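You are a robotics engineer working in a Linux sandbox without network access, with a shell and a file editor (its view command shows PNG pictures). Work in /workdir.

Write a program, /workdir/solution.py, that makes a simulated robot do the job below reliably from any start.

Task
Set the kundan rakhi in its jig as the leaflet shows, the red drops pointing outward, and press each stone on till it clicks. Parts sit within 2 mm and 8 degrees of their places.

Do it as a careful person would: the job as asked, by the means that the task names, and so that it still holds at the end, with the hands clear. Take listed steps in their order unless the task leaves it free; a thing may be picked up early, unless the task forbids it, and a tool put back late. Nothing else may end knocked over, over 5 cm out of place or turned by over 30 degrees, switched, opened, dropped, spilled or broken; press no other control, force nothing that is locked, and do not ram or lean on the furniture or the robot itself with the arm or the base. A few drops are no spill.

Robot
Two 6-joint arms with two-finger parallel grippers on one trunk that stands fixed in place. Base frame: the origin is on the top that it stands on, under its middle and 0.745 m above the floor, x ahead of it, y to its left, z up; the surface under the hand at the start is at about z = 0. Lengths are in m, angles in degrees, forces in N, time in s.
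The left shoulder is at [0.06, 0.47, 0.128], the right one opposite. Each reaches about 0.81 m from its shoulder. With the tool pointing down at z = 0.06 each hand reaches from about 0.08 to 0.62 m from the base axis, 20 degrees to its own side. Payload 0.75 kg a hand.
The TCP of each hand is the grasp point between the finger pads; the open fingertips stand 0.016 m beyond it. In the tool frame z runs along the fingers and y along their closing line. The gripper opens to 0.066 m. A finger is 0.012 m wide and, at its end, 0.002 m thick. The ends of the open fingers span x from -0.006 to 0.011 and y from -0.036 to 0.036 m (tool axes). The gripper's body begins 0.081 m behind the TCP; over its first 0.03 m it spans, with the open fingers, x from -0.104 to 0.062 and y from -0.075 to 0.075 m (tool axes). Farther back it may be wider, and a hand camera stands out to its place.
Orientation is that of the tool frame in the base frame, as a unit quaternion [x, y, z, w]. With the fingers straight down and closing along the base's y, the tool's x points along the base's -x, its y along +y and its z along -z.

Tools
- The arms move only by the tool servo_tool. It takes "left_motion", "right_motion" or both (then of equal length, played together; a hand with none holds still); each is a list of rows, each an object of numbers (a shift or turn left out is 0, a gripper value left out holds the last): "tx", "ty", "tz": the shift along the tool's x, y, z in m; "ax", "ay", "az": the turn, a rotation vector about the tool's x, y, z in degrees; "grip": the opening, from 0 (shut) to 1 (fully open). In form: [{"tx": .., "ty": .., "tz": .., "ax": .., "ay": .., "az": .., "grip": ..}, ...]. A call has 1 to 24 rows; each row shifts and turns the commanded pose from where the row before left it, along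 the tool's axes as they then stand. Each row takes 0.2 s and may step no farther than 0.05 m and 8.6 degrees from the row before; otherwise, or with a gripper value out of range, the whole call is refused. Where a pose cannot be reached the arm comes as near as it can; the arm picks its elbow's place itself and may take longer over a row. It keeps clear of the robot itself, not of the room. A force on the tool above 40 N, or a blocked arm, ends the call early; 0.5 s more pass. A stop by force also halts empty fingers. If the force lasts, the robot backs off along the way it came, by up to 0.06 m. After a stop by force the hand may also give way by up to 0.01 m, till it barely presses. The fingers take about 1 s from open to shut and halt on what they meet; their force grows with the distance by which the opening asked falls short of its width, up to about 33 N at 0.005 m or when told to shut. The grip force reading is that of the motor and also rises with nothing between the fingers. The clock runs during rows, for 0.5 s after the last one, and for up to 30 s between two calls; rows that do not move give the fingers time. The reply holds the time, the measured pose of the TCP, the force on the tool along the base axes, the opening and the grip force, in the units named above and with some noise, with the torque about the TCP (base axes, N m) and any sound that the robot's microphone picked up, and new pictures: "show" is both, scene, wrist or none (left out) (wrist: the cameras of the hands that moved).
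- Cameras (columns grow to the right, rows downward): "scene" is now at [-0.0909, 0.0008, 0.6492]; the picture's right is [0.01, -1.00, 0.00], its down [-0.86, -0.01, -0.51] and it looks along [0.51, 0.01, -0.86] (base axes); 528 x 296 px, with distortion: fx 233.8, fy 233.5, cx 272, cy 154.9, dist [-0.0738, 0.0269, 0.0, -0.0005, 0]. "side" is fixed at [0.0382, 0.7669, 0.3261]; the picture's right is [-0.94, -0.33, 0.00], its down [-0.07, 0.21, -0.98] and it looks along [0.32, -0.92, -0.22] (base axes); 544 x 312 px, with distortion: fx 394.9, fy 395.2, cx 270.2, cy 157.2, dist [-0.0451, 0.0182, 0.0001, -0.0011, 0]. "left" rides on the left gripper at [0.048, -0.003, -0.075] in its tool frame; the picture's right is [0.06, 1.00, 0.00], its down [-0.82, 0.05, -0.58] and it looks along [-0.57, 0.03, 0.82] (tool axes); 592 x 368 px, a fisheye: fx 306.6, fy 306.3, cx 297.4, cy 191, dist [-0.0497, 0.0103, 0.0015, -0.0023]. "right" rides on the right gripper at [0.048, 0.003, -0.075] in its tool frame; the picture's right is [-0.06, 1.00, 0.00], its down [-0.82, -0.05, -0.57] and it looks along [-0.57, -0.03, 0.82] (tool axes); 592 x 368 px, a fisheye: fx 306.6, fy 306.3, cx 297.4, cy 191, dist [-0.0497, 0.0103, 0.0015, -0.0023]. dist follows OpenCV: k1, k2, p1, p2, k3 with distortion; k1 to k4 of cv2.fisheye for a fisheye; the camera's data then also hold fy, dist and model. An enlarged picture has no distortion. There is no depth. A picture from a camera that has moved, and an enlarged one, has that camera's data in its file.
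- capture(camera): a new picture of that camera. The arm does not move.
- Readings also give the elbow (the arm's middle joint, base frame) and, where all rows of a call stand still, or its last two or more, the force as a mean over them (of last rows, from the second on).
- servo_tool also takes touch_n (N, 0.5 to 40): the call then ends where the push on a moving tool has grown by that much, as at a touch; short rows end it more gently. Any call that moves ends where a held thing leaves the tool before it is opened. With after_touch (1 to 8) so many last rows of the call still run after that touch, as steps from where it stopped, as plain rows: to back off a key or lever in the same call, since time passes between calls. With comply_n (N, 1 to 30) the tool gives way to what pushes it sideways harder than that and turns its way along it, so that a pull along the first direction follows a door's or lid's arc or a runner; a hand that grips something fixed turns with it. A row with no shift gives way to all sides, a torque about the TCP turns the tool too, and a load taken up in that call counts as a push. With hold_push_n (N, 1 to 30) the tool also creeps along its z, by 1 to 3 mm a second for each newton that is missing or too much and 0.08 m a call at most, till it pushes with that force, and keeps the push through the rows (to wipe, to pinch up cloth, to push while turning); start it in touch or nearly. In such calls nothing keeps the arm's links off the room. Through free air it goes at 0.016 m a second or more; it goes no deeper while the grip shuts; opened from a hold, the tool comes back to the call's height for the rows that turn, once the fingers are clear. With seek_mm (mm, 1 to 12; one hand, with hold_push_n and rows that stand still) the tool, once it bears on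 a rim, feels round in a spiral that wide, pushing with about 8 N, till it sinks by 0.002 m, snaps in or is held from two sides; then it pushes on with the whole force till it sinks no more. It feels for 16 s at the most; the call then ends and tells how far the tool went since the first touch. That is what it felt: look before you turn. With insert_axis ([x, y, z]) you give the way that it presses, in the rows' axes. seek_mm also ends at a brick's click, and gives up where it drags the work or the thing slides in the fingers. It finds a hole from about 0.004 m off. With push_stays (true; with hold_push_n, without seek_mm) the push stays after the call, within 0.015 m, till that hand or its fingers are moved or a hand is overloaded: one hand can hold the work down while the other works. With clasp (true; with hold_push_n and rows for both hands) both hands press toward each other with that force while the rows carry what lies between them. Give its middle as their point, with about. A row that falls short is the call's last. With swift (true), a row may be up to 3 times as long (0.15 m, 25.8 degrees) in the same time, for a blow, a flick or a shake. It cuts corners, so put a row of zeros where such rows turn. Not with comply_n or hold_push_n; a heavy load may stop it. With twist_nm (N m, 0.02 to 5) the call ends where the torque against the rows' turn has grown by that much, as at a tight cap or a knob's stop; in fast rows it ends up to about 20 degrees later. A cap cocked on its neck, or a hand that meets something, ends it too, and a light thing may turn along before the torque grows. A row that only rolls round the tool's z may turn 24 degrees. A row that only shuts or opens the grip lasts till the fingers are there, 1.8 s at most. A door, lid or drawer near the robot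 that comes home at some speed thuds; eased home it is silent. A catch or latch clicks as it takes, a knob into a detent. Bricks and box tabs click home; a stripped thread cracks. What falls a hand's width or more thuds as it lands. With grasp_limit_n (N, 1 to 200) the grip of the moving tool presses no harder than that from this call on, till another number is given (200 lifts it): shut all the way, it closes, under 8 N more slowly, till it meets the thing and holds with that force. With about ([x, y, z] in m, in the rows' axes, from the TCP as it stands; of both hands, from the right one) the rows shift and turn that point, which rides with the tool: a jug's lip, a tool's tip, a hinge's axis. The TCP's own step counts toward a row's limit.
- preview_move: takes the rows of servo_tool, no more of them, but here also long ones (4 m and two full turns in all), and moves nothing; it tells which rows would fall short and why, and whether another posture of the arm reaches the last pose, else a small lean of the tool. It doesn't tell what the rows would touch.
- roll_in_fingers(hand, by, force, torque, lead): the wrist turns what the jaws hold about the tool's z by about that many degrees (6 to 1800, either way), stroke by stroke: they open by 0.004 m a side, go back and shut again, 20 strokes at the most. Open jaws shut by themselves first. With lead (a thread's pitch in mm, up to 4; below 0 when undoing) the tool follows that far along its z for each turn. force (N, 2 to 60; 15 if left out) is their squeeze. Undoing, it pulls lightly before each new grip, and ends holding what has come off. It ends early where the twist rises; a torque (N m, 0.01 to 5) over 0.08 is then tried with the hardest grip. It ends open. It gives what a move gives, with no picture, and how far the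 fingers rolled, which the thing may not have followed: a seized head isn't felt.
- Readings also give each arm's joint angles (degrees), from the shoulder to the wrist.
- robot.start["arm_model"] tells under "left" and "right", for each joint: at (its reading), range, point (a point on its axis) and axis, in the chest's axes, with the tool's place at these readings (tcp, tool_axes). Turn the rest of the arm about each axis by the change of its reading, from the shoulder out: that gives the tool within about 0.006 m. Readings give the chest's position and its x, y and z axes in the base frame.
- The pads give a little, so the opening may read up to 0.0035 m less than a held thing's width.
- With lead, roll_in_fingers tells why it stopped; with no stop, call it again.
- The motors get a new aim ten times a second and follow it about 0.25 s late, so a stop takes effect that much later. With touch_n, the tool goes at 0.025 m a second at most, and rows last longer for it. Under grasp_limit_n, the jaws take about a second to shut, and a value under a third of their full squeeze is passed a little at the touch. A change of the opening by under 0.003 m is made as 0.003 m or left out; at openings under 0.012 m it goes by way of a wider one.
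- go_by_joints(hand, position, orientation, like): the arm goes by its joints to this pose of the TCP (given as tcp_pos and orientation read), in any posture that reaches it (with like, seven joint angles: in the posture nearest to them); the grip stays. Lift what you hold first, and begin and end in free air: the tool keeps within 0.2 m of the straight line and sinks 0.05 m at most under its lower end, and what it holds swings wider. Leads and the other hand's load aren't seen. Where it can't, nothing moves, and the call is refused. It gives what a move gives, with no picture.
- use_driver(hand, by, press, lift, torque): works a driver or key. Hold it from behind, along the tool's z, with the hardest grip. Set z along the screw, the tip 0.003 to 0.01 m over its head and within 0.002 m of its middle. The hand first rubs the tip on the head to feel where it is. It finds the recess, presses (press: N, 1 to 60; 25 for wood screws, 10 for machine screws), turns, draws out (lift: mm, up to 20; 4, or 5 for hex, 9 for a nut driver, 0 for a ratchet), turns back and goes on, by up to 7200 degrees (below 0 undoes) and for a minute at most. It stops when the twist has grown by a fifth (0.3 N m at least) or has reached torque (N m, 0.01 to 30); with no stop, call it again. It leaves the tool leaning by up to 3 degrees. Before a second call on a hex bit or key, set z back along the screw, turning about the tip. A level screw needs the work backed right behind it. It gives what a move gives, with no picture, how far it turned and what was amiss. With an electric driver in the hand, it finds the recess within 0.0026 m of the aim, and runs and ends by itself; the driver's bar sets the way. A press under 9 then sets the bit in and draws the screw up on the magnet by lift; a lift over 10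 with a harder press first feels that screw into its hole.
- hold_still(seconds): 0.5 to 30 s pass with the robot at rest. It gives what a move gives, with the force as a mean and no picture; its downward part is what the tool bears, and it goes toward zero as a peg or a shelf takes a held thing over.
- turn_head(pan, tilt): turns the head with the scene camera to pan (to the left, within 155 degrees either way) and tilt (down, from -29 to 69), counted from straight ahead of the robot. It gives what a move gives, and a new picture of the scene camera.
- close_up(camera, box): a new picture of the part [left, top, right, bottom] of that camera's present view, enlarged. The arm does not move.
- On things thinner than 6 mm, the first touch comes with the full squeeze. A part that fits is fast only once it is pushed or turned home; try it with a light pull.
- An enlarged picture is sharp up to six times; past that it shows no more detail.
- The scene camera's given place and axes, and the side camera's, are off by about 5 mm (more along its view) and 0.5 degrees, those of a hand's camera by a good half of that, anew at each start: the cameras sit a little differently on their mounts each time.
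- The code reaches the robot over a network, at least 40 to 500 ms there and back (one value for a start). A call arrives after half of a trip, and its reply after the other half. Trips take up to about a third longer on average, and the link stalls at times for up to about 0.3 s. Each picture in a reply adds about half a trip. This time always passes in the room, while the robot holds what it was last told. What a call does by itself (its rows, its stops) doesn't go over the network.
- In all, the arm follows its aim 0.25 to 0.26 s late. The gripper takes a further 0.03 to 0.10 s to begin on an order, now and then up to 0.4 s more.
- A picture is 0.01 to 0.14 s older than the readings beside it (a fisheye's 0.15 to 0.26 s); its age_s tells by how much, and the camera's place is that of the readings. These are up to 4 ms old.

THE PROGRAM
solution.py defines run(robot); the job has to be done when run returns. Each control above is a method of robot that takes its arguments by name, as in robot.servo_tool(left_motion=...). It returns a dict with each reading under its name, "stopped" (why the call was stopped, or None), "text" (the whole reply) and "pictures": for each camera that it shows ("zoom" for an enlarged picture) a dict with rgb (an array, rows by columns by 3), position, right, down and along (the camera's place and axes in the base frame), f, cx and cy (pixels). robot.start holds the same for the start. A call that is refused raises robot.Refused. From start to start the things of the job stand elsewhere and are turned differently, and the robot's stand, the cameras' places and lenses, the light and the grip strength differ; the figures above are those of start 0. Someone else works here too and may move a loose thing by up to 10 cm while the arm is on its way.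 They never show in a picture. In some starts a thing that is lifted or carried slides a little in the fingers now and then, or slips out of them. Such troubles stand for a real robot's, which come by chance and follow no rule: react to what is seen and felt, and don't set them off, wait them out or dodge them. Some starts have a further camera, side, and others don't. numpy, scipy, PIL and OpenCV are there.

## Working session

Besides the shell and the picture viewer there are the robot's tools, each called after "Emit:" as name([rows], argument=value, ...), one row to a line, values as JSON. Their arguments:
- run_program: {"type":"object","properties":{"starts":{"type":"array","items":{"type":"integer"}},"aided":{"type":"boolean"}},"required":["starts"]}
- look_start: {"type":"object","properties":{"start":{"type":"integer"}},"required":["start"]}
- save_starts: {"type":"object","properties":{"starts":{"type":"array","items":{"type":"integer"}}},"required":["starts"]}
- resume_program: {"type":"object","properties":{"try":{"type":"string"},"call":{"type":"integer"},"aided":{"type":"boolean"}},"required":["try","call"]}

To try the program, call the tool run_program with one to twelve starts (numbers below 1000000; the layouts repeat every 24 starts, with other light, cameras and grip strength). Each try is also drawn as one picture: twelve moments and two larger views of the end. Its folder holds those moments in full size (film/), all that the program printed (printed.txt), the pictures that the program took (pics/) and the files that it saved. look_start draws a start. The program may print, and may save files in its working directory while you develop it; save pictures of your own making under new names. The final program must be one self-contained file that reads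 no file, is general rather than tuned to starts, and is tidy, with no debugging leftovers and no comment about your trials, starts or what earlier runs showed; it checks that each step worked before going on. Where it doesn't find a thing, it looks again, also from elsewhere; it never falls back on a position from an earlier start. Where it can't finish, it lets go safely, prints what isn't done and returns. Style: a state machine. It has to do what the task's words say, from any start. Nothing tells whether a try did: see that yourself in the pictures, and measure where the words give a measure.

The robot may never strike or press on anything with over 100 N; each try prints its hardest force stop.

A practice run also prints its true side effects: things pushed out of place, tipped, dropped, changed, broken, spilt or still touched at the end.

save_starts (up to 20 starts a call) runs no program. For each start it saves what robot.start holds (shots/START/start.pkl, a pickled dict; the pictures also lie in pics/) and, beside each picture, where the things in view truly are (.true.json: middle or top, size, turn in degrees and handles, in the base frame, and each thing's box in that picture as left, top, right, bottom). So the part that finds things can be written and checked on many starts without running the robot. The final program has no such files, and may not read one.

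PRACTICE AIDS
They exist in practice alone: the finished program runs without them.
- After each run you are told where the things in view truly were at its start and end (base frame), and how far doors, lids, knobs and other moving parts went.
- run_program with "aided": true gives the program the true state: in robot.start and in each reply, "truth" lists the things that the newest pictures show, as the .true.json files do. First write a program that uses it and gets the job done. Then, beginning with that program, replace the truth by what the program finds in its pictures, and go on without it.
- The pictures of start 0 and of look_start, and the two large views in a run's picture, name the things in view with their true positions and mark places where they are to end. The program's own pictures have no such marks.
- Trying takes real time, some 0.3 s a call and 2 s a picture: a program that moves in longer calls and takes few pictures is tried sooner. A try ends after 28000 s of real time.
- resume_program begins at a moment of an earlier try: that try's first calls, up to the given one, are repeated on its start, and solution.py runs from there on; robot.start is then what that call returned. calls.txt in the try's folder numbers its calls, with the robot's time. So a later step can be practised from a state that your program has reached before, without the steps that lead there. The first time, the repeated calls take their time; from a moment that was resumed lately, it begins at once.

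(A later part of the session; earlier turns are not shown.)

View /tmp/a.png

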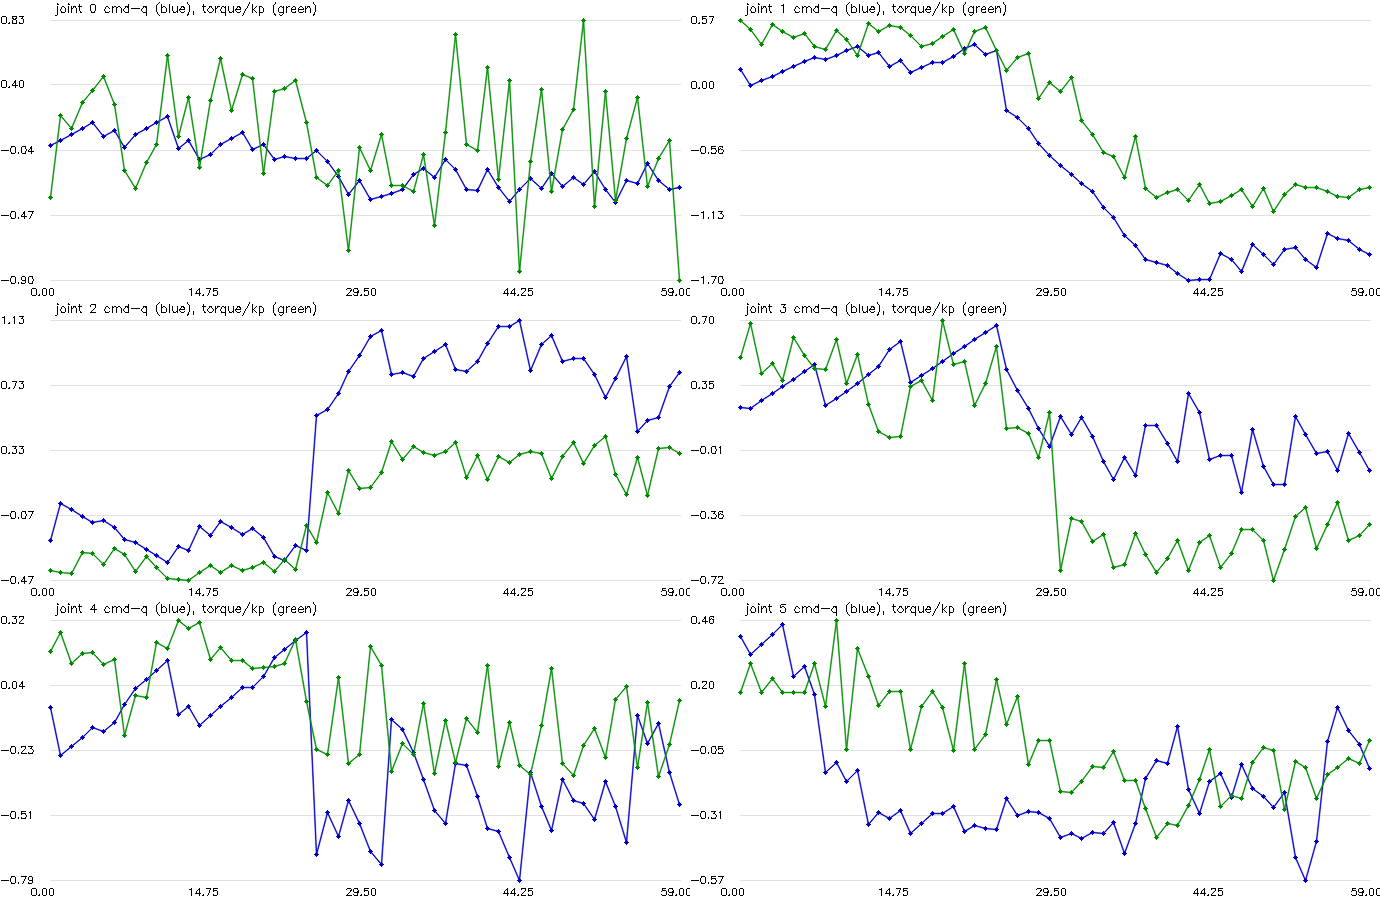

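```bash
cd /workdir && ls && wc -l src/*.py && cat src/a_geometry.py src/b_shapes.py
```

```text
an6.py
an7.py
dev.py
f2.py
mont.py
old
pics
plot.py
rec.py
runs
shots
solution.py
src
start0
x1.py
   80 src/a_geometry.py
  139 src/b_shapes.py
  208 src/c_vision.py
  222 src/d_arm.py
  649 total
"""Sets the kundan rakhi in its jig, part by part in the leaflet's order.

Lengths are in millimetres; poses are 4 x 4 matrices. Every position comes from
fitting a model of the thing to an enlarged picture of a hand camera.
"""
from dataclasses import dataclass, field
from functools import cached_property
from itertools import product

import cv2
import numpy as np
from scipy.spatial.transform import Rotation

DEGREE = np.pi / 180


# ------------------------------------------------------------------ geometry

def pose(rotation=np.eye(3), at=(0, 0, 0)):
    matrix = np.eye(4)
    matrix[:3, :3] = rotation
    matrix[:3, 3] = at
    return matrix


def shift(x=0.0, y=0.0, z=0.0):
    return pose(at=(x, y, z))


def motion(vector):
    """The pose for three shifts and a rotation vector."""
    return pose(cv2.Rodrigues(np.array(vector[3:], float))[0], vector[:3])


def vector_of(matrix):
    return np.r_[matrix[:3, 3], Rotation.from_matrix(matrix[:3, :3]).as_rotvec()]


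def turn(x=0.0, y=0.0, z=0.0):
    """The pose for a rotation vector in degrees."""
    return motion([0, 0, 0, x * DEGREE, y * DEGREE, z * DEGREE])


def inverse(matrix):
    return pose(matrix[:3, :3].T, -matrix[:3, :3].T @ matrix[:3, 3])


def carry(matrix, points):
    return np.asarray(points, float) @ matrix[:3, :3].T + matrix[:3, 3]


def adjoint(matrix):
    """Carries a small motion from a frame into the frame in which its pose is given."""
    rotation = matrix[:3, :3]
    lever = np.cross(matrix[:3, 3], rotation.T).T
    return np.block([[rotation, lever], [np.zeros((3, 3)), rotation]])


def heading(matrix):
    return np.arctan2(matrix[1, 0] - matrix[0, 1], matrix[0, 0] + matrix[1, 1]) / DEGREE


def lean(matrix):
    return np.arccos(np.clip(matrix[2, 2], -1, 1)) / DEGREE


def levelled(matrix):
    return shift(*matrix[:3, 3]) @ turn(z=heading(matrix))


def spread(shifts, turns):
    """A covariance from three shifts (mm) and three turns (degrees)."""
    return np.diag(np.r_[np.ones(3) * shifts, np.ones(3) * turns * DEGREE] ** 2)


def wrapped(angle, period=360.0):
    return (angle + period / 2) % period - period / 2


DOWN = turn(y=180)


# -------------------------------------------------------------------- shapes

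# What a surface looks like in any light: log(green / blue), log(red / green), log(brightness).
TONES = {
    "mat": (0, 0, 0), "table": (0, 0, 1), "finger": (0, 0, 0), "wood": (0.4, 0.3, 0),
    "gold": (0.85, 0.3, 0), "felt": (-0.7, 1.5, 0), "red": (-0.2, 1.3, 0),
    "white": (0, 0, 0), "green": (0.7, -0.9, 0), "unknown": (np.nan,) * 3,
}


@dataclass
class Solid:
    """A convex piece; the outline of a traced one is looked for in pictures."""
    corners: np.ndarray
    surface: str
    traced: bool = True


def moved(solids, matrix):
    return [Solid(carry(matrix, s.corners), s.surface, s.traced) for s in solids]


def untraced(solids):
    return [Solid(s.corners, s.surface, False) for s in solids]


def circle(radius, count=32):
    angles = np.arange(count) * 2 * np.pi / count
    return radius * np.c_[np.cos(angles), np.sin(angles)]


def square(half):
    return half * np.array([[1.0, 1], [-1, 1], [-1, -1], [1, -1]])


def pear(radius, tip):
    start = np.arccos(radius / tip)
    angles = np.linspace(start, 2 * np.pi - start, 24)
    return np.vstack([radius * np.c_[np.cos(angles), np.sin(angles)], [tip, 0]])


def loft(surface, *layers, at=(0, 0), traced=True):
    """The solid spanned by outlines at given heights."""
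    return Solid(np.vstack([np.c_[outline + at, np.full(len(outline), height)]
                            for outline, height in layers]), surface, traced)


def row_of_gems(half, count):
    side = np.c_[np.full(count - 1, half), np.linspace(-half, half, count)[:-1], np.zeros(count - 1)]
    return np.vstack([carry(turn(z=90 * k), side)[:, :2] for k in range(4)])


def frame_shape(outer, inner, height):
    bar = np.array([[outer, outer], [outer, -outer], [inner, inner], [inner, -inner]])
    return [solid for k in range(4)
            for solid in moved([loft("gold", (bar, 0), (bar, height))], turn(z=90 * k))]


def gem_border(outer, inner, height, row, count, radius, top, surface):
    gem = circle(radius, 8)
    return frame_shape(outer, inner, height) + [
        loft(surface, (gem, height), (gem, height + 0.3), (0.55 * gem, top), at=at)
        for at in row_of_gems(row, count)]


def chain_border(outer, inner, height, radius, middle):
    layers = [(circle(radius * np.cos(rise), 10), middle + radius * np.sin(rise)) for rise in (0, 0.6, 1.2)]
    rows = np.vstack([row_of_gems(outer - radius, 17), row_of_gems(inner + radius, 15)])
    return frame_shape(outer, inner, height) + [loft("gold", *layers, at=at) for at in rows]


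def stone_shape(cup, gem, surface, rim=5.6, girdle=5.7, top=8.2):
    return [loft("gold", (cup, 0), (cup, rim)),
            loft(surface, (gem, girdle), (gem, girdle + 0.3), (0.52 * gem, top))]


def finger_shape(width):
    """Both fingers in the tool frame."""
    tip = product((8.93, -1.15), (0, 1.53), [15.9])
    root = product((21.0, -16.4), (3.8, 25.0), [-40])
    corners = np.array([*tip, *root]) + [0, width / 2, 0]
    return [Solid(corners * [1, side, 1], "finger") for side in (1, -1)]


FINGERTIP = np.array([3.9, 0, 15.9])
STEP = 3.2
STEP_HALVES = (16.5, 12.2, 7.9)
STUD_HEIGHT = 3.25
POST_TOP = 13.4
STUD_RADII = {"drop": 28.5, "green": 37.55}
DISC_RADIUS = 43.0


def backing_shape():
    """The backing in its jig; z is 0 on the felt, x runs through a green stone's stud."""
    def stud(at, foot):
        return loft("gold", (circle(2, 16), foot), (circle(2, 16), foot + STUD_HEIGHT - 0.8),
                    (circle(1.2, 16), foot + STUD_HEIGHT), at=at)

    diamond = turn(z=45)
    disc = circle(DISC_RADIUS, 96)
    solids = [loft("wood", (circle(50, 48), -3), traced=False), loft("felt", (disc, 0), (disc, -3))]
    for k in range(4):
        lug = square(1) * [2.5, 10.5] + [45.3, 0]
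        tie = square(1) * [6, 3] + [48, 0]
        solids += moved([loft("unknown", (lug, -3), (lug, 1), traced=False)], turn(z=45 + 90 * k))
        solids += moved([loft("unknown", (tie, -3), (tie, 0.5), traced=False)], turn(z=90 * k))
        solids += moved([stud((STUD_RADII["green"], 0), 0)], turn(z=90 * k))
        solids += moved([stud((STUD_RADII["drop"], 0), 0)], turn(z=45 + 90 * k))
    for level, half in enumerate(STEP_HALVES, 1):
        solids += moved([loft("felt", (square(half), level * STEP), traced=False)], diamond)
    post = loft("gold", (square(2.5), 3 * STEP), (square(2.5), POST_TOP - 0.6), (square(1.9), POST_TOP))
    return solids + moved([post], diamond) + [stud((0, 0), POST_TOP)]


BACKING = backing_shape()


@dataclass
class Kind:
    """A kind of part. Its frame lies in its underside, on the axis of its hole."""
    name: str
    shape: list
    half: float
    period: float
    is_stone: bool


KINDS = {kind.name: kind for kind in (
    Kind("crystal", gem_border(22, 17.54, 2.9, 19.72, 11, 1.73, 4.86, "white"), 22, 90, False),
    Kind("chain", chain_border(17.5, 13.3, 2.9, 1.05, 3.8), 17.5, 90, False),
    Kind("ruby", gem_border(13, 9.04, 2.9, 11.08, 7, 1.63, 4.8, "red"), 13, 90, False),
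    Kind("tile", gem_border(8.5, 2.63, 3.7, 7.0, 8, 0.55, 4.2, "red"), 8.5, 90, False),
    Kind("white", stone_shape(circle(5.2), circle(4.25, 8), "white"), 5.2, 45, True),
    Kind("drop", stone_shape(pear(5.2, 10.34), pear(4.1, 8.5), "red"), 5.2, 360, True),
    Kind("green", stone_shape(circle(5.2), circle(4.25, 8), "green"), 5.2, 45, True),
)}
```

```bash
cd /workdir && cat src/c_vision.py
```

```text
# -------------------------------------------------------------------- vision

class View:
    """An enlarged picture with the pose of its camera."""

    def __init__(self, picture):
        self.focal = picture["f"]
        self.centre = np.array([picture["cx"], picture["cy"]])
        self.size = np.array(picture["rgb"].shape[1::-1])
        self.camera = camera_pose(picture)
        self.colour = cv2.GaussianBlur(picture["rgb"].astype(np.float32), (0, 0), 1.0)
        red, green, blue = np.log(self.colour + 10).transpose(2, 0, 1)
        self.tone = np.dstack([green - blue, red - green, (red + green + blue) / 3])

    def project(self, points):
        """Pixels of points in the base frame."""
        seen = carry(inverse(self.camera), points)
        return seen[..., :2] / np.maximum(seen[..., 2:], 5) * self.focal + self.centre

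    def on_level(self, pixel, height):
        """The point at a given height that a pixel shows."""
        ray = self.camera[:3, :3] @ np.r_[(pixel - self.centre) / self.focal, 1]
        return self.camera[:3, 3] + ray * (height - self.camera[2, 3]) / ray[2]

    def pixels_per_mm(self, point):
        return self.focal / carry(inverse(self.camera), point)[2]

    @cached_property
    def slopes(self):
        """Gradients of the tones at half size, by tone and direction."""
        small = cv2.pyrDown(self.tone)
        return np.array([[cv2.Sobel(small[..., k], -1, dx, 1 - dx, scale=1 / 8) for dx in (1, 0)]
                         for k in range(3)])


def camera_pose(picture):
    axes = np.array([picture["right"], picture["down"], picture["along"]]).T
    return pose(Rotation.from_matrix(axes).as_matrix(), np.array(picture["position"]) * 1000)


@dataclass
class Outline:
    """Points on the visible outline of solids, with the change of tone expected across each."""
    points: np.ndarray
    pixels: np.ndarray
    normals: np.ndarray
    channels: np.ndarray
    contrasts: np.ndarray


def outline_of(view, solids, ground="mat", spacing=4.0):
    solids = sorted(solids, key=lambda s: s.corners[:, 2].max())
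    corners = np.vstack([s.corners for s in solids])
    pixels = view.project(corners)
    labels = np.zeros(view.size[::-1], np.int32)
    samples, first = [np.zeros((0, 6))], 0
    for label, solid in enumerate(solids, 1):
        own = pixels[first:first + len(solid.corners)]
        if (own.max(0) > 0).all() and (own.min(0) < view.size).all():
            hull = first + cv2.convexHull(own.astype(np.float32), returnPoints=False)[:, 0]
            cv2.fillConvexPoly(labels, np.round(pixels[hull] * 16).astype(np.int32), label, cv2.LINE_8, 4)
            if solid.traced:
                after = np.roll(hull, -1)
                sides = pixels[after] - pixels[hull]
                lengths = np.hypot(*sides.T)
                ends = np.r_[0, np.cumsum(lengths)]
                count = max(6, int(ends[-1] / spacing))
                along = (np.arange(count) + 0.5) * ends[-1] / count
                side = np.searchsorted(ends, along) - 1
                share = (along - ends[side]) / lengths[side]
                normals = sides[side, ::-1] * [1, -1] / lengths[side, None]
                samples.append(np.c_[np.full(count, label), hull[side], after[side], share, normals])
        first += len(solid.corners)
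    samples = np.vstack(samples)
    label, start, end = samples[:, :3].astype(int).T
    points = corners[start] + (corners[end] - corners[start]) * samples[:, 3:4]
    normals, at = samples[:, 4:], view.project(points)

    def label_at(distance):
        x, y = np.clip(np.round(at + normals * distance), 0, view.size - 1).astype(int).T
        return labels[y, x]

    tones = np.array([TONES[ground]] + [TONES[s.surface] for s in solids])
    beyond = label_at(2)
    change = tones[beyond] - tones[label]
    channels = np.where(abs(change[:, 0]) >= 0.3, 0, np.where(abs(change[:, 1]) >= 0.6, 1, 2))
    contrasts = change[np.arange(len(change)), channels]
    keep = ((at > 6) & (at < view.size - 7)).all(1) & (abs(contrasts) > 0.2)
    keep &= (label_at(-2) == label) & (beyond < label)
    keep &= (tones[label_at(-3.5)] == tones[label]).all(1) & (tones[label_at(3.5)] == tones[beyond]).all(1)
    return Outline(points[keep], at[keep], normals[keep], channels[keep], contrasts[keep])


def profiles(image, pixels, normals, steps):
    """The image along each normal."""
    tangents = normals[:, ::-1] * [1, -1]
    total = 0
    for aside in (-1, 1):
        at = ((pixels + aside * tangents)[:, None] + normals[:, None] * steps[:, None]).astype(np.float32)
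        total = total + cv2.remap(image, at[..., 0], at[..., 1], cv2.INTER_LINEAR,
                                  borderMode=cv2.BORDER_REPLICATE)
    return total / 2


def peak_of(slope, weight):
    """Place and height of the best peak in each row, counted from the row's middle."""
    rows = np.arange(len(slope))
    inner = slope[:, 1:-1]
    merit = np.where((inner >= slope[:, :-2]) & (inner > slope[:, 2:]), weight, 0)
    best = merit.argmax(1) + 1
    before, top, after = slope[rows, best - 1], slope[rows, best], slope[rows, best + 1]
    nudge = np.clip(0.5 * (before - after) / np.minimum(before - 2 * top + after, -1e-9), -0.5, 0.5)
    return best + nudge - (slope.shape[1] - 1) / 2, np.where(merit.max(1) > 0, top, 0)


def edges_near(view, outline, reach):
    """How far each edge lies from the outline, in pixels, and how clear it is."""
    rows = np.arange(len(outline.pixels))
    steps = np.arange(-reach - 2.0, reach + 3)
    tone = profiles(view.tone, outline.pixels, outline.normals, steps)[rows, :, outline.channels]
    slope = (tone[:, 2:] - tone[:, :-2]) / 2 / outline.contrasts[:, None]
    nearness = np.exp(-0.5 * (steps[2:-2] / reach) ** 2)
    gaps, strength = peak_of(slope, np.minimum(slope[:, 1:-1], 0.25) * nearness)

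    # Tones shift an edge toward its darker side; the colours themselves place it truly.
    colour = profiles(view.colour, outline.pixels + outline.normals * gaps[:, None],
                      outline.normals, np.arange(-4.0, 5))
    inside, outside = colour[:, 0], colour[:, -1]
    outer = outside / np.maximum(np.linalg.norm(outside, axis=1, keepdims=True), 1e-6)
    own = inside - outer * (inside * outer).sum(1, keepdims=True)
    own = np.where(outline.channels[:, None] == 2, inside - outside, own)
    amount = np.einsum("nsc,nc->ns", colour, own)
    slope = amount[:, :-2] - amount[:, 2:]
    nudge, height = peak_of(slope, slope[:, 1:-1])
    clear = np.where((strength > 0.05) & (height > 0), np.minimum(strength / 0.15, 1), 0)
    return gaps + np.where(clear > 0, nudge, 0), clear


def best_shift(view, outline, reach):
    """The shift in pixels, up to reach, that lays the outline best on edges, and its merit."""
    half = int(reach / 2) + 1
    if len(outline.pixels) < 12:
        return np.zeros(2), 0.0
    slopes = np.pad(view.slopes, [(0, 0), (0, 0), (half, half), (half, half)])
    chosen = np.arange(0, len(outline.pixels), max(1, len(outline.pixels) // 150))
    merit = 0
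    for k in chosen:
        x, y = np.round(outline.pixels[k] / 2).astype(int)
        window = slopes[outline.channels[k], :, y:y + 2 * half + 1, x:x + 2 * half + 1]
        normal = (outline.normals[k] / outline.contrasts[k]).astype(np.float32)
        merit = merit + np.clip(window[0] * normal[0] + window[1] * normal[1], -0.1, 0.2)
    _, best, _, at = cv2.minMaxLoc(merit)
    return 2.0 * (np.array(at) - half), best / len(chosen) / 0.2


@dataclass
class Fit:
    pose: np.ndarray
    information: np.ndarray
    support: float
    edges: int


EDGE_NOISE = 1.5


def fit_shape(view, shape, guess, covariance, around=(), ground="mat", start=None, reaches=(8, 5, 3, 3)):
    """The pose at which a shape's outline lies on the picture's edges, given a guess and its covariance."""
    place = guess if start is None else start
    prior = np.linalg.inv(covariance)
    for reach in reaches:
        outline = outline_of(view, moved(shape, place) + untraced(around), ground)
        if len(outline.pixels) < 12:
            return Fit(place, np.zeros((6, 6)), 0.0, 0)
        gaps, clear = edges_near(view, outline, reach)
        goals = outline.pixels + outline.normals * gaps[:, None]
        points = carry(inverse(place), outline.points)
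        for round_ in range(4):
            relative = inverse(view.camera) @ place
            seen = carry(relative, points)
            flat = seen[:, :2] / seen[:, 2:]
            misses = ((flat * view.focal + view.centre - goals) * outline.normals).sum(1)
            pull = np.c_[outline.normals, -(flat * outline.normals).sum(1)] * view.focal / seen[:, 2:]
            pull = pull @ relative[:3, :3]
            jacobian = np.c_[pull, np.cross(points, pull)]
            scale = max(1.0, reach / (2 + round_))
            weights = clear / (1 + (misses / scale) ** 2) ** 2 / EDGE_NOISE ** 2
            information = jacobian.T @ (jacobian * weights[:, None])
            gradient = jacobian.T @ (weights * misses) + prior @ vector_of(inverse(guess) @ place)
            place = place @ motion(-np.linalg.solve(information + prior, gradient))
    on_edge = (clear > 0) & (abs(misses) < 1.5)
    return Fit(place, information, on_edge.mean(), on_edge.sum())


def find_shape(view, shape, guess, covariance, reach, headings=(0,), rises=(0,), around=(), ground="mat"):
    """As fit_shape, after a search within reach (mm) of the guess over given turns and heights."""
    middle = guess[:3, 3]
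    trials = []
    for angle, rise in product(headings, rises):
        trial = shift(*view.on_level(view.project(middle), middle[2] + rise) - middle) @ guess @ turn(z=angle)
        outline = outline_of(view, moved(shape, trial) + untraced(around), ground)
        step, merit = best_shift(view, outline, reach * view.pixels_per_mm(middle))
        found = view.on_level(view.project(middle) + step, trial[2, 3])
        trials.append((merit, pose(trial[:3, :3], found)))
    start = max(trials, key=lambda trial: trial[0])[1]
    return fit_shape(view, shape, guess, covariance, around, ground, start)
```

```bash
cd /workdir && cat src/d_arm.py
```

```text
# ----------------------------------------------------------------------- arms

FULL_OPENING = 66.0
WRIST_TO_TCP = 200.0
FRICTION_BAND = np.array([0.15, 0.7, 0.45, 0.15, 0.15, 0.15]) * DEGREE
COMPLIANCE = 1 / np.array([43e3, 265e3, 227e3, 10.4e3, 37.1e3, 10.4e3])


class Chain:
    """The kinematics of one arm."""

    def __init__(self, model, chest):
        self.used = [k for k, axis in enumerate(model["axis"]) if any(axis)]
        self.rest = np.array(model["at"])[self.used] * DEGREE
        self.points = (np.array(model["point"])[self.used] + chest) * 1000
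        axes = np.array(model["axis"])[self.used]
        self.axes = axes / np.linalg.norm(axes, axis=1, keepdims=True)
        self.limits = np.array(model["range"])[self.used] * DEGREE
        self.home = pose(Rotation.from_matrix(np.array(model["tool_axes"]).T).as_matrix(),
                         (np.array(model["tcp"]) + chest) * 1000)
        self.shoulder = self.points[1]

    def forward(self, joints):
        """The tool's pose, and its motion about the base's origin for each joint."""
        link, axes, points = np.eye(4), [], []
        for axis, point, angle in zip(self.axes, self.points, joints - self.rest):
            axes.append(link[:3, :3] @ axis)
            points.append(link[:3, :3] @ point + link[:3, 3])
            rotation = cv2.Rodrigues(axis * angle)[0]
            link = link @ pose(rotation, point - rotation @ point)
        return link @ self.home, np.c_[np.cross(points, axes), axes].T

    def tool(self, joints):
        return self.forward(joints)[0]

    def stretch(self, tool):
        return np.linalg.norm(carry(tool, (0, 0, -WRIST_TO_TCP)) - self.shoulder)

    def solve(self, goal, joints=None):
        """The joint angles for a tool pose, or None."""
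        if joints is None:
            toward = goal[:2, 3] - self.shoulder[:2]
            joints = np.array([np.arctan2(toward[1], toward[0]) * self.axes[0, 2], 0.4, 1.3, 0, 1.4, 0])
            joints[5] = heading(inverse(self.tool(joints)) @ goal) * DEGREE * np.sign(
                self.axes[5] @ self.home[:3, 2])
        for _ in range(40):
            tool, jacobian = self.forward(joints)
            miss = vector_of(inverse(tool) @ goal)
            if abs(miss).max() < 1e-5:
                return np.r_[joints[:5], wrapped(joints[5], 2 * np.pi)]
            step = np.linalg.lstsq(adjoint(inverse(tool)) @ jacobian, miss, rcond=None)[0]
            joints = joints + step * min(1, 0.4 / abs(step).max())
        return None


class Arm:
    """One arm with its gripper and camera. Poses are true ones: the readings, less their errors."""

    def __init__(self, robot, side):
        self.robot, self.side = robot, side
        self.chain = Chain(robot.start["arm_model"][side], np.array(robot.start["chest position"]))
        self.lens = robot.start["pictures"][side]
        self.take(robot.start)
        self.given_mount = inverse(self.chain.tool(self.joints)) @ camera_pose(self.lens)
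        self.mount = self.given_mount
        self.offsets = np.zeros(6)
        self.lead = np.zeros(6)

    def take(self, reply):
        self.reply = reply
        read = pose(Rotation.from_quat(reply[self.side + "_orientation"]).as_matrix(),
                    np.array(reply[self.side + "_tcp_pos"]) * 1000)
        rounded = np.array(reply[self.side + "_joint angles"])[self.chain.used] * DEGREE
        exact = self.chain.solve(read, rounded)
        self.joints = rounded if exact is None else exact
        self.width = reply[self.side + "_width"] * 1000

    @property
    def tool(self):
        return self.chain.tool(self.joints + self.offsets)

    def joints_for(self, goal, stretch=590.0, margin=3.0):
        """The readings at which the tool has a pose, or None if it is out of reach."""
        joints = self.chain.solve(goal) if self.chain.stretch(goal) <= stretch else None
        if joints is None:
            return None
        joints = wrapped(joints - self.offsets, 2 * np.pi)
        low, high = self.chain.limits.T
        return joints if ((joints > low + margin * DEGREE) & (joints < high - margin * DEGREE)).all() else None

    def run(self, aims, opening=None, rest=1, **options):
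        """Plays a path of aims, given as joint angles; the motors' aim leads the joints by self.lead."""
        before = self.chain.tool(self.joints + self.lead)
        rows = []
        for aim in aims:
            after = self.chain.tool(aim)
            whole = vector_of(inverse(before) @ after)
            count = int(max(np.linalg.norm(whole[:3]) / 45, np.linalg.norm(whole[3:]) / (8 * DEGREE))) + 1
            step = motion(np.r_[0, 0, 0, whole[3:] / count])[:3, :3]
            ahead = whole[:3] / count
            for _ in range(count):
                values = np.r_[ahead / 1000, whole[3:] / count / DEGREE]
                rows.append(dict(zip(("tx", "ty", "tz", "ax", "ay", "az"), values.tolist())))
                ahead = step.T @ ahead
            before = after
        rows += [{"tx": 0.0} for _ in range(rest)]
        if opening is not None:
            rows[0]["grip"] = float(np.clip(opening / FULL_OPENING, 0, 1))
        last_aim = aims[-1] if len(aims) else self.joints + self.lead
        while rows:
            self.take(self.robot.servo_tool(**{self.side + "_motion": rows[:24]}, **options))
            rows = [] if self.reply["stopped"] else rows[24:]
        self.lead = last_aim - self.joints

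    def slip_to(self, joints, path=(), **options):
        """Moves to given readings, aiming past them by what friction holds back."""
        start = self.joints
        way = joints - (path[-1] if len(path) else start)
        moving = abs(way) > 0.03 * DEGREE
        edge = np.sign(way) * FRICTION_BAND
        lead = np.where(moving, np.sign(way) * np.maximum(FRICTION_BAND, np.sign(way) * self.lead), self.lead)
        self.run([*path, joints + (edge if len(path) else lead)], **options)
        went = self.joints - start
        slid = (abs(went) > 0.1 * DEGREE) | bool(len(path))
        self.lead = np.where(slid, np.sign(way if len(path) else went) * FRICTION_BAND, self.lead)

    def go(self, goal, opening=None):
        """Moves in a straight line, turning the wrist the way its joints allow."""
        joints = self.joints_for(goal, stretch=600, margin=1)
        start, here = self.joints, self.tool
        count = int(max(np.linalg.norm(goal[:3, 3] - here[:3, 3]) / 35, abs(joints - start).max() / (7 * DEGREE))) + 1
        path = []
        for share in np.arange(1, count) / count:
            between = start + (joints - start) * share
            turned = self.chain.tool(between + self.offsets)[:3, :3]
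            at = here[:3, 3] + (goal[:3, 3] - here[:3, 3]) * share
            exact = self.chain.solve(pose(turned, at), between + self.offsets)
            path.append(between if exact is None else between + wrapped(exact - self.offsets - between, 2 * np.pi))
        self.slip_to(joints, path, opening=opening)

    def miss(self, goal, point):
        """How far a point of the tool lies from where it would be at a pose, and the turn between."""
        tool = self.tool
        return carry(tool, point) - carry(goal, point), vector_of(tool @ inverse(goal))[3:] / DEGREE

    def settle(self, goal, point=FINGERTIP, aside=0.4, height=0.5, angle=0.8, tries=14):
        """Corrects until a point of the tool is where it would be at a pose."""
        joints = self.joints_for(goal, stretch=600, margin=1)
        for _ in range(tries):
            gap, twist = self.miss(goal, point)
            if np.hypot(*gap[:2]) < aside and abs(gap[2]) < height and np.linalg.norm(twist) < angle:
                return True
            self.slip_to(joints, rest=0)
        return False

    def grip(self, opening, **options):
        self.run([], opening=opening, rest=4, **options)

    def look(self, point, radius):
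        """An enlarged picture of what lies within a radius of a point."""
        seen = carry(inverse(self.tool @ self.mount), point)
        angle = np.arctan2(np.hypot(*seen[:2]), seen[2])
        angle *= 1 + np.dot(self.lens["dist"], angle ** np.array([2, 4, 6, 8]))
        middle = [self.lens["cx"], self.lens["cy"]] + self.lens["f"] * angle * seen[:2] / np.hypot(*seen[:2])
        size = np.array(self.lens["rgb"].shape[1::-1])
        half = int(np.clip(self.lens["f"] * np.arctan2(radius, np.linalg.norm(seen)), 40, size.min() / 2))
        middle = np.clip(np.round(middle), half, size - half).astype(int)
        box = np.r_[middle - half, middle + half].tolist()
        view = View(self.robot.close_up(camera=self.side, box=box)["pictures"]["zoom"])
        exact = self.chain.solve(view.camera @ inverse(self.given_mount), self.joints)
        if exact is not None:
            self.lead, self.joints = self.lead + self.joints - exact, exact
        view.camera = self.tool @ self.mount
        return view

    def fingers(self):
        return moved(finger_shape(self.width), self.tool)


class Calibration:
    """Finds the backing's place, the joints' zero errors and the cameras' mounts from all sightings."""

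    def __init__(self, arms, backing):
        self.arms, self.backing, self.first = arms, backing, backing
        self.sightings = []

    def add(self, arm, view, fit, of_fingers=False):
        slack = spread(0.1, 0.3) if of_fingers else spread(0.2, 0.15)
        weight = fit.information @ np.linalg.inv(np.eye(6) + slack @ fit.information)
        self.sightings.append((arm, None if of_fingers else arm.joints, inverse(view.camera) @ fit.pose, weight))
        for _ in range(3):
            self.improve()
        view.camera = arm.tool @ arm.mount

    def improve(self):
        count = 6 + 12 * len(self.arms)
        own = {arm: np.arange(6, 18) + 12 * k for k, arm in enumerate(self.arms)}
        sigmas = np.r_[10, 10, 10, 1e-5, 1e-5, 1.0,
                       np.tile(np.r_[[3 * DEGREE] * 6, [4] * 3, [0.35 * DEGREE] * 3], len(self.arms))]
        state = np.concatenate([vector_of(inverse(self.first) @ self.backing)] + [
            np.r_[arm.offsets, vector_of(inverse(arm.given_mount) @ arm.mount)] for arm in self.arms])
        normal, gradient = np.diag(sigmas ** -2), state / sigmas ** 2
        for arm, joints, seen, weight in self.sightings:
            jacobian = np.zeros((6, count))
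            jacobian[:, own[arm][6:]] = adjoint(inverse(seen))
            if joints is None:
                miss = vector_of(arm.mount @ seen)
            else:
                tool, motions = arm.chain.forward(joints + arm.offsets)
                miss = vector_of(inverse(self.backing) @ tool @ arm.mount @ seen)
                jacobian[:, own[arm][:6]] = adjoint(inverse(self.backing)) @ motions
                jacobian[:, :6] = -np.eye(6)
            trust = weight / (1 + miss @ weight @ miss / 50)
            normal += jacobian.T @ trust @ jacobian
            gradient += jacobian.T @ trust @ miss
        step = -np.linalg.solve(normal, gradient)
        self.backing = self.backing @ motion(step[:6])
        for arm in self.arms:
            arm.offsets = arm.offsets + step[own[arm][:6]]
            arm.mount = arm.mount @ motion(step[own[arm][6:]])
```

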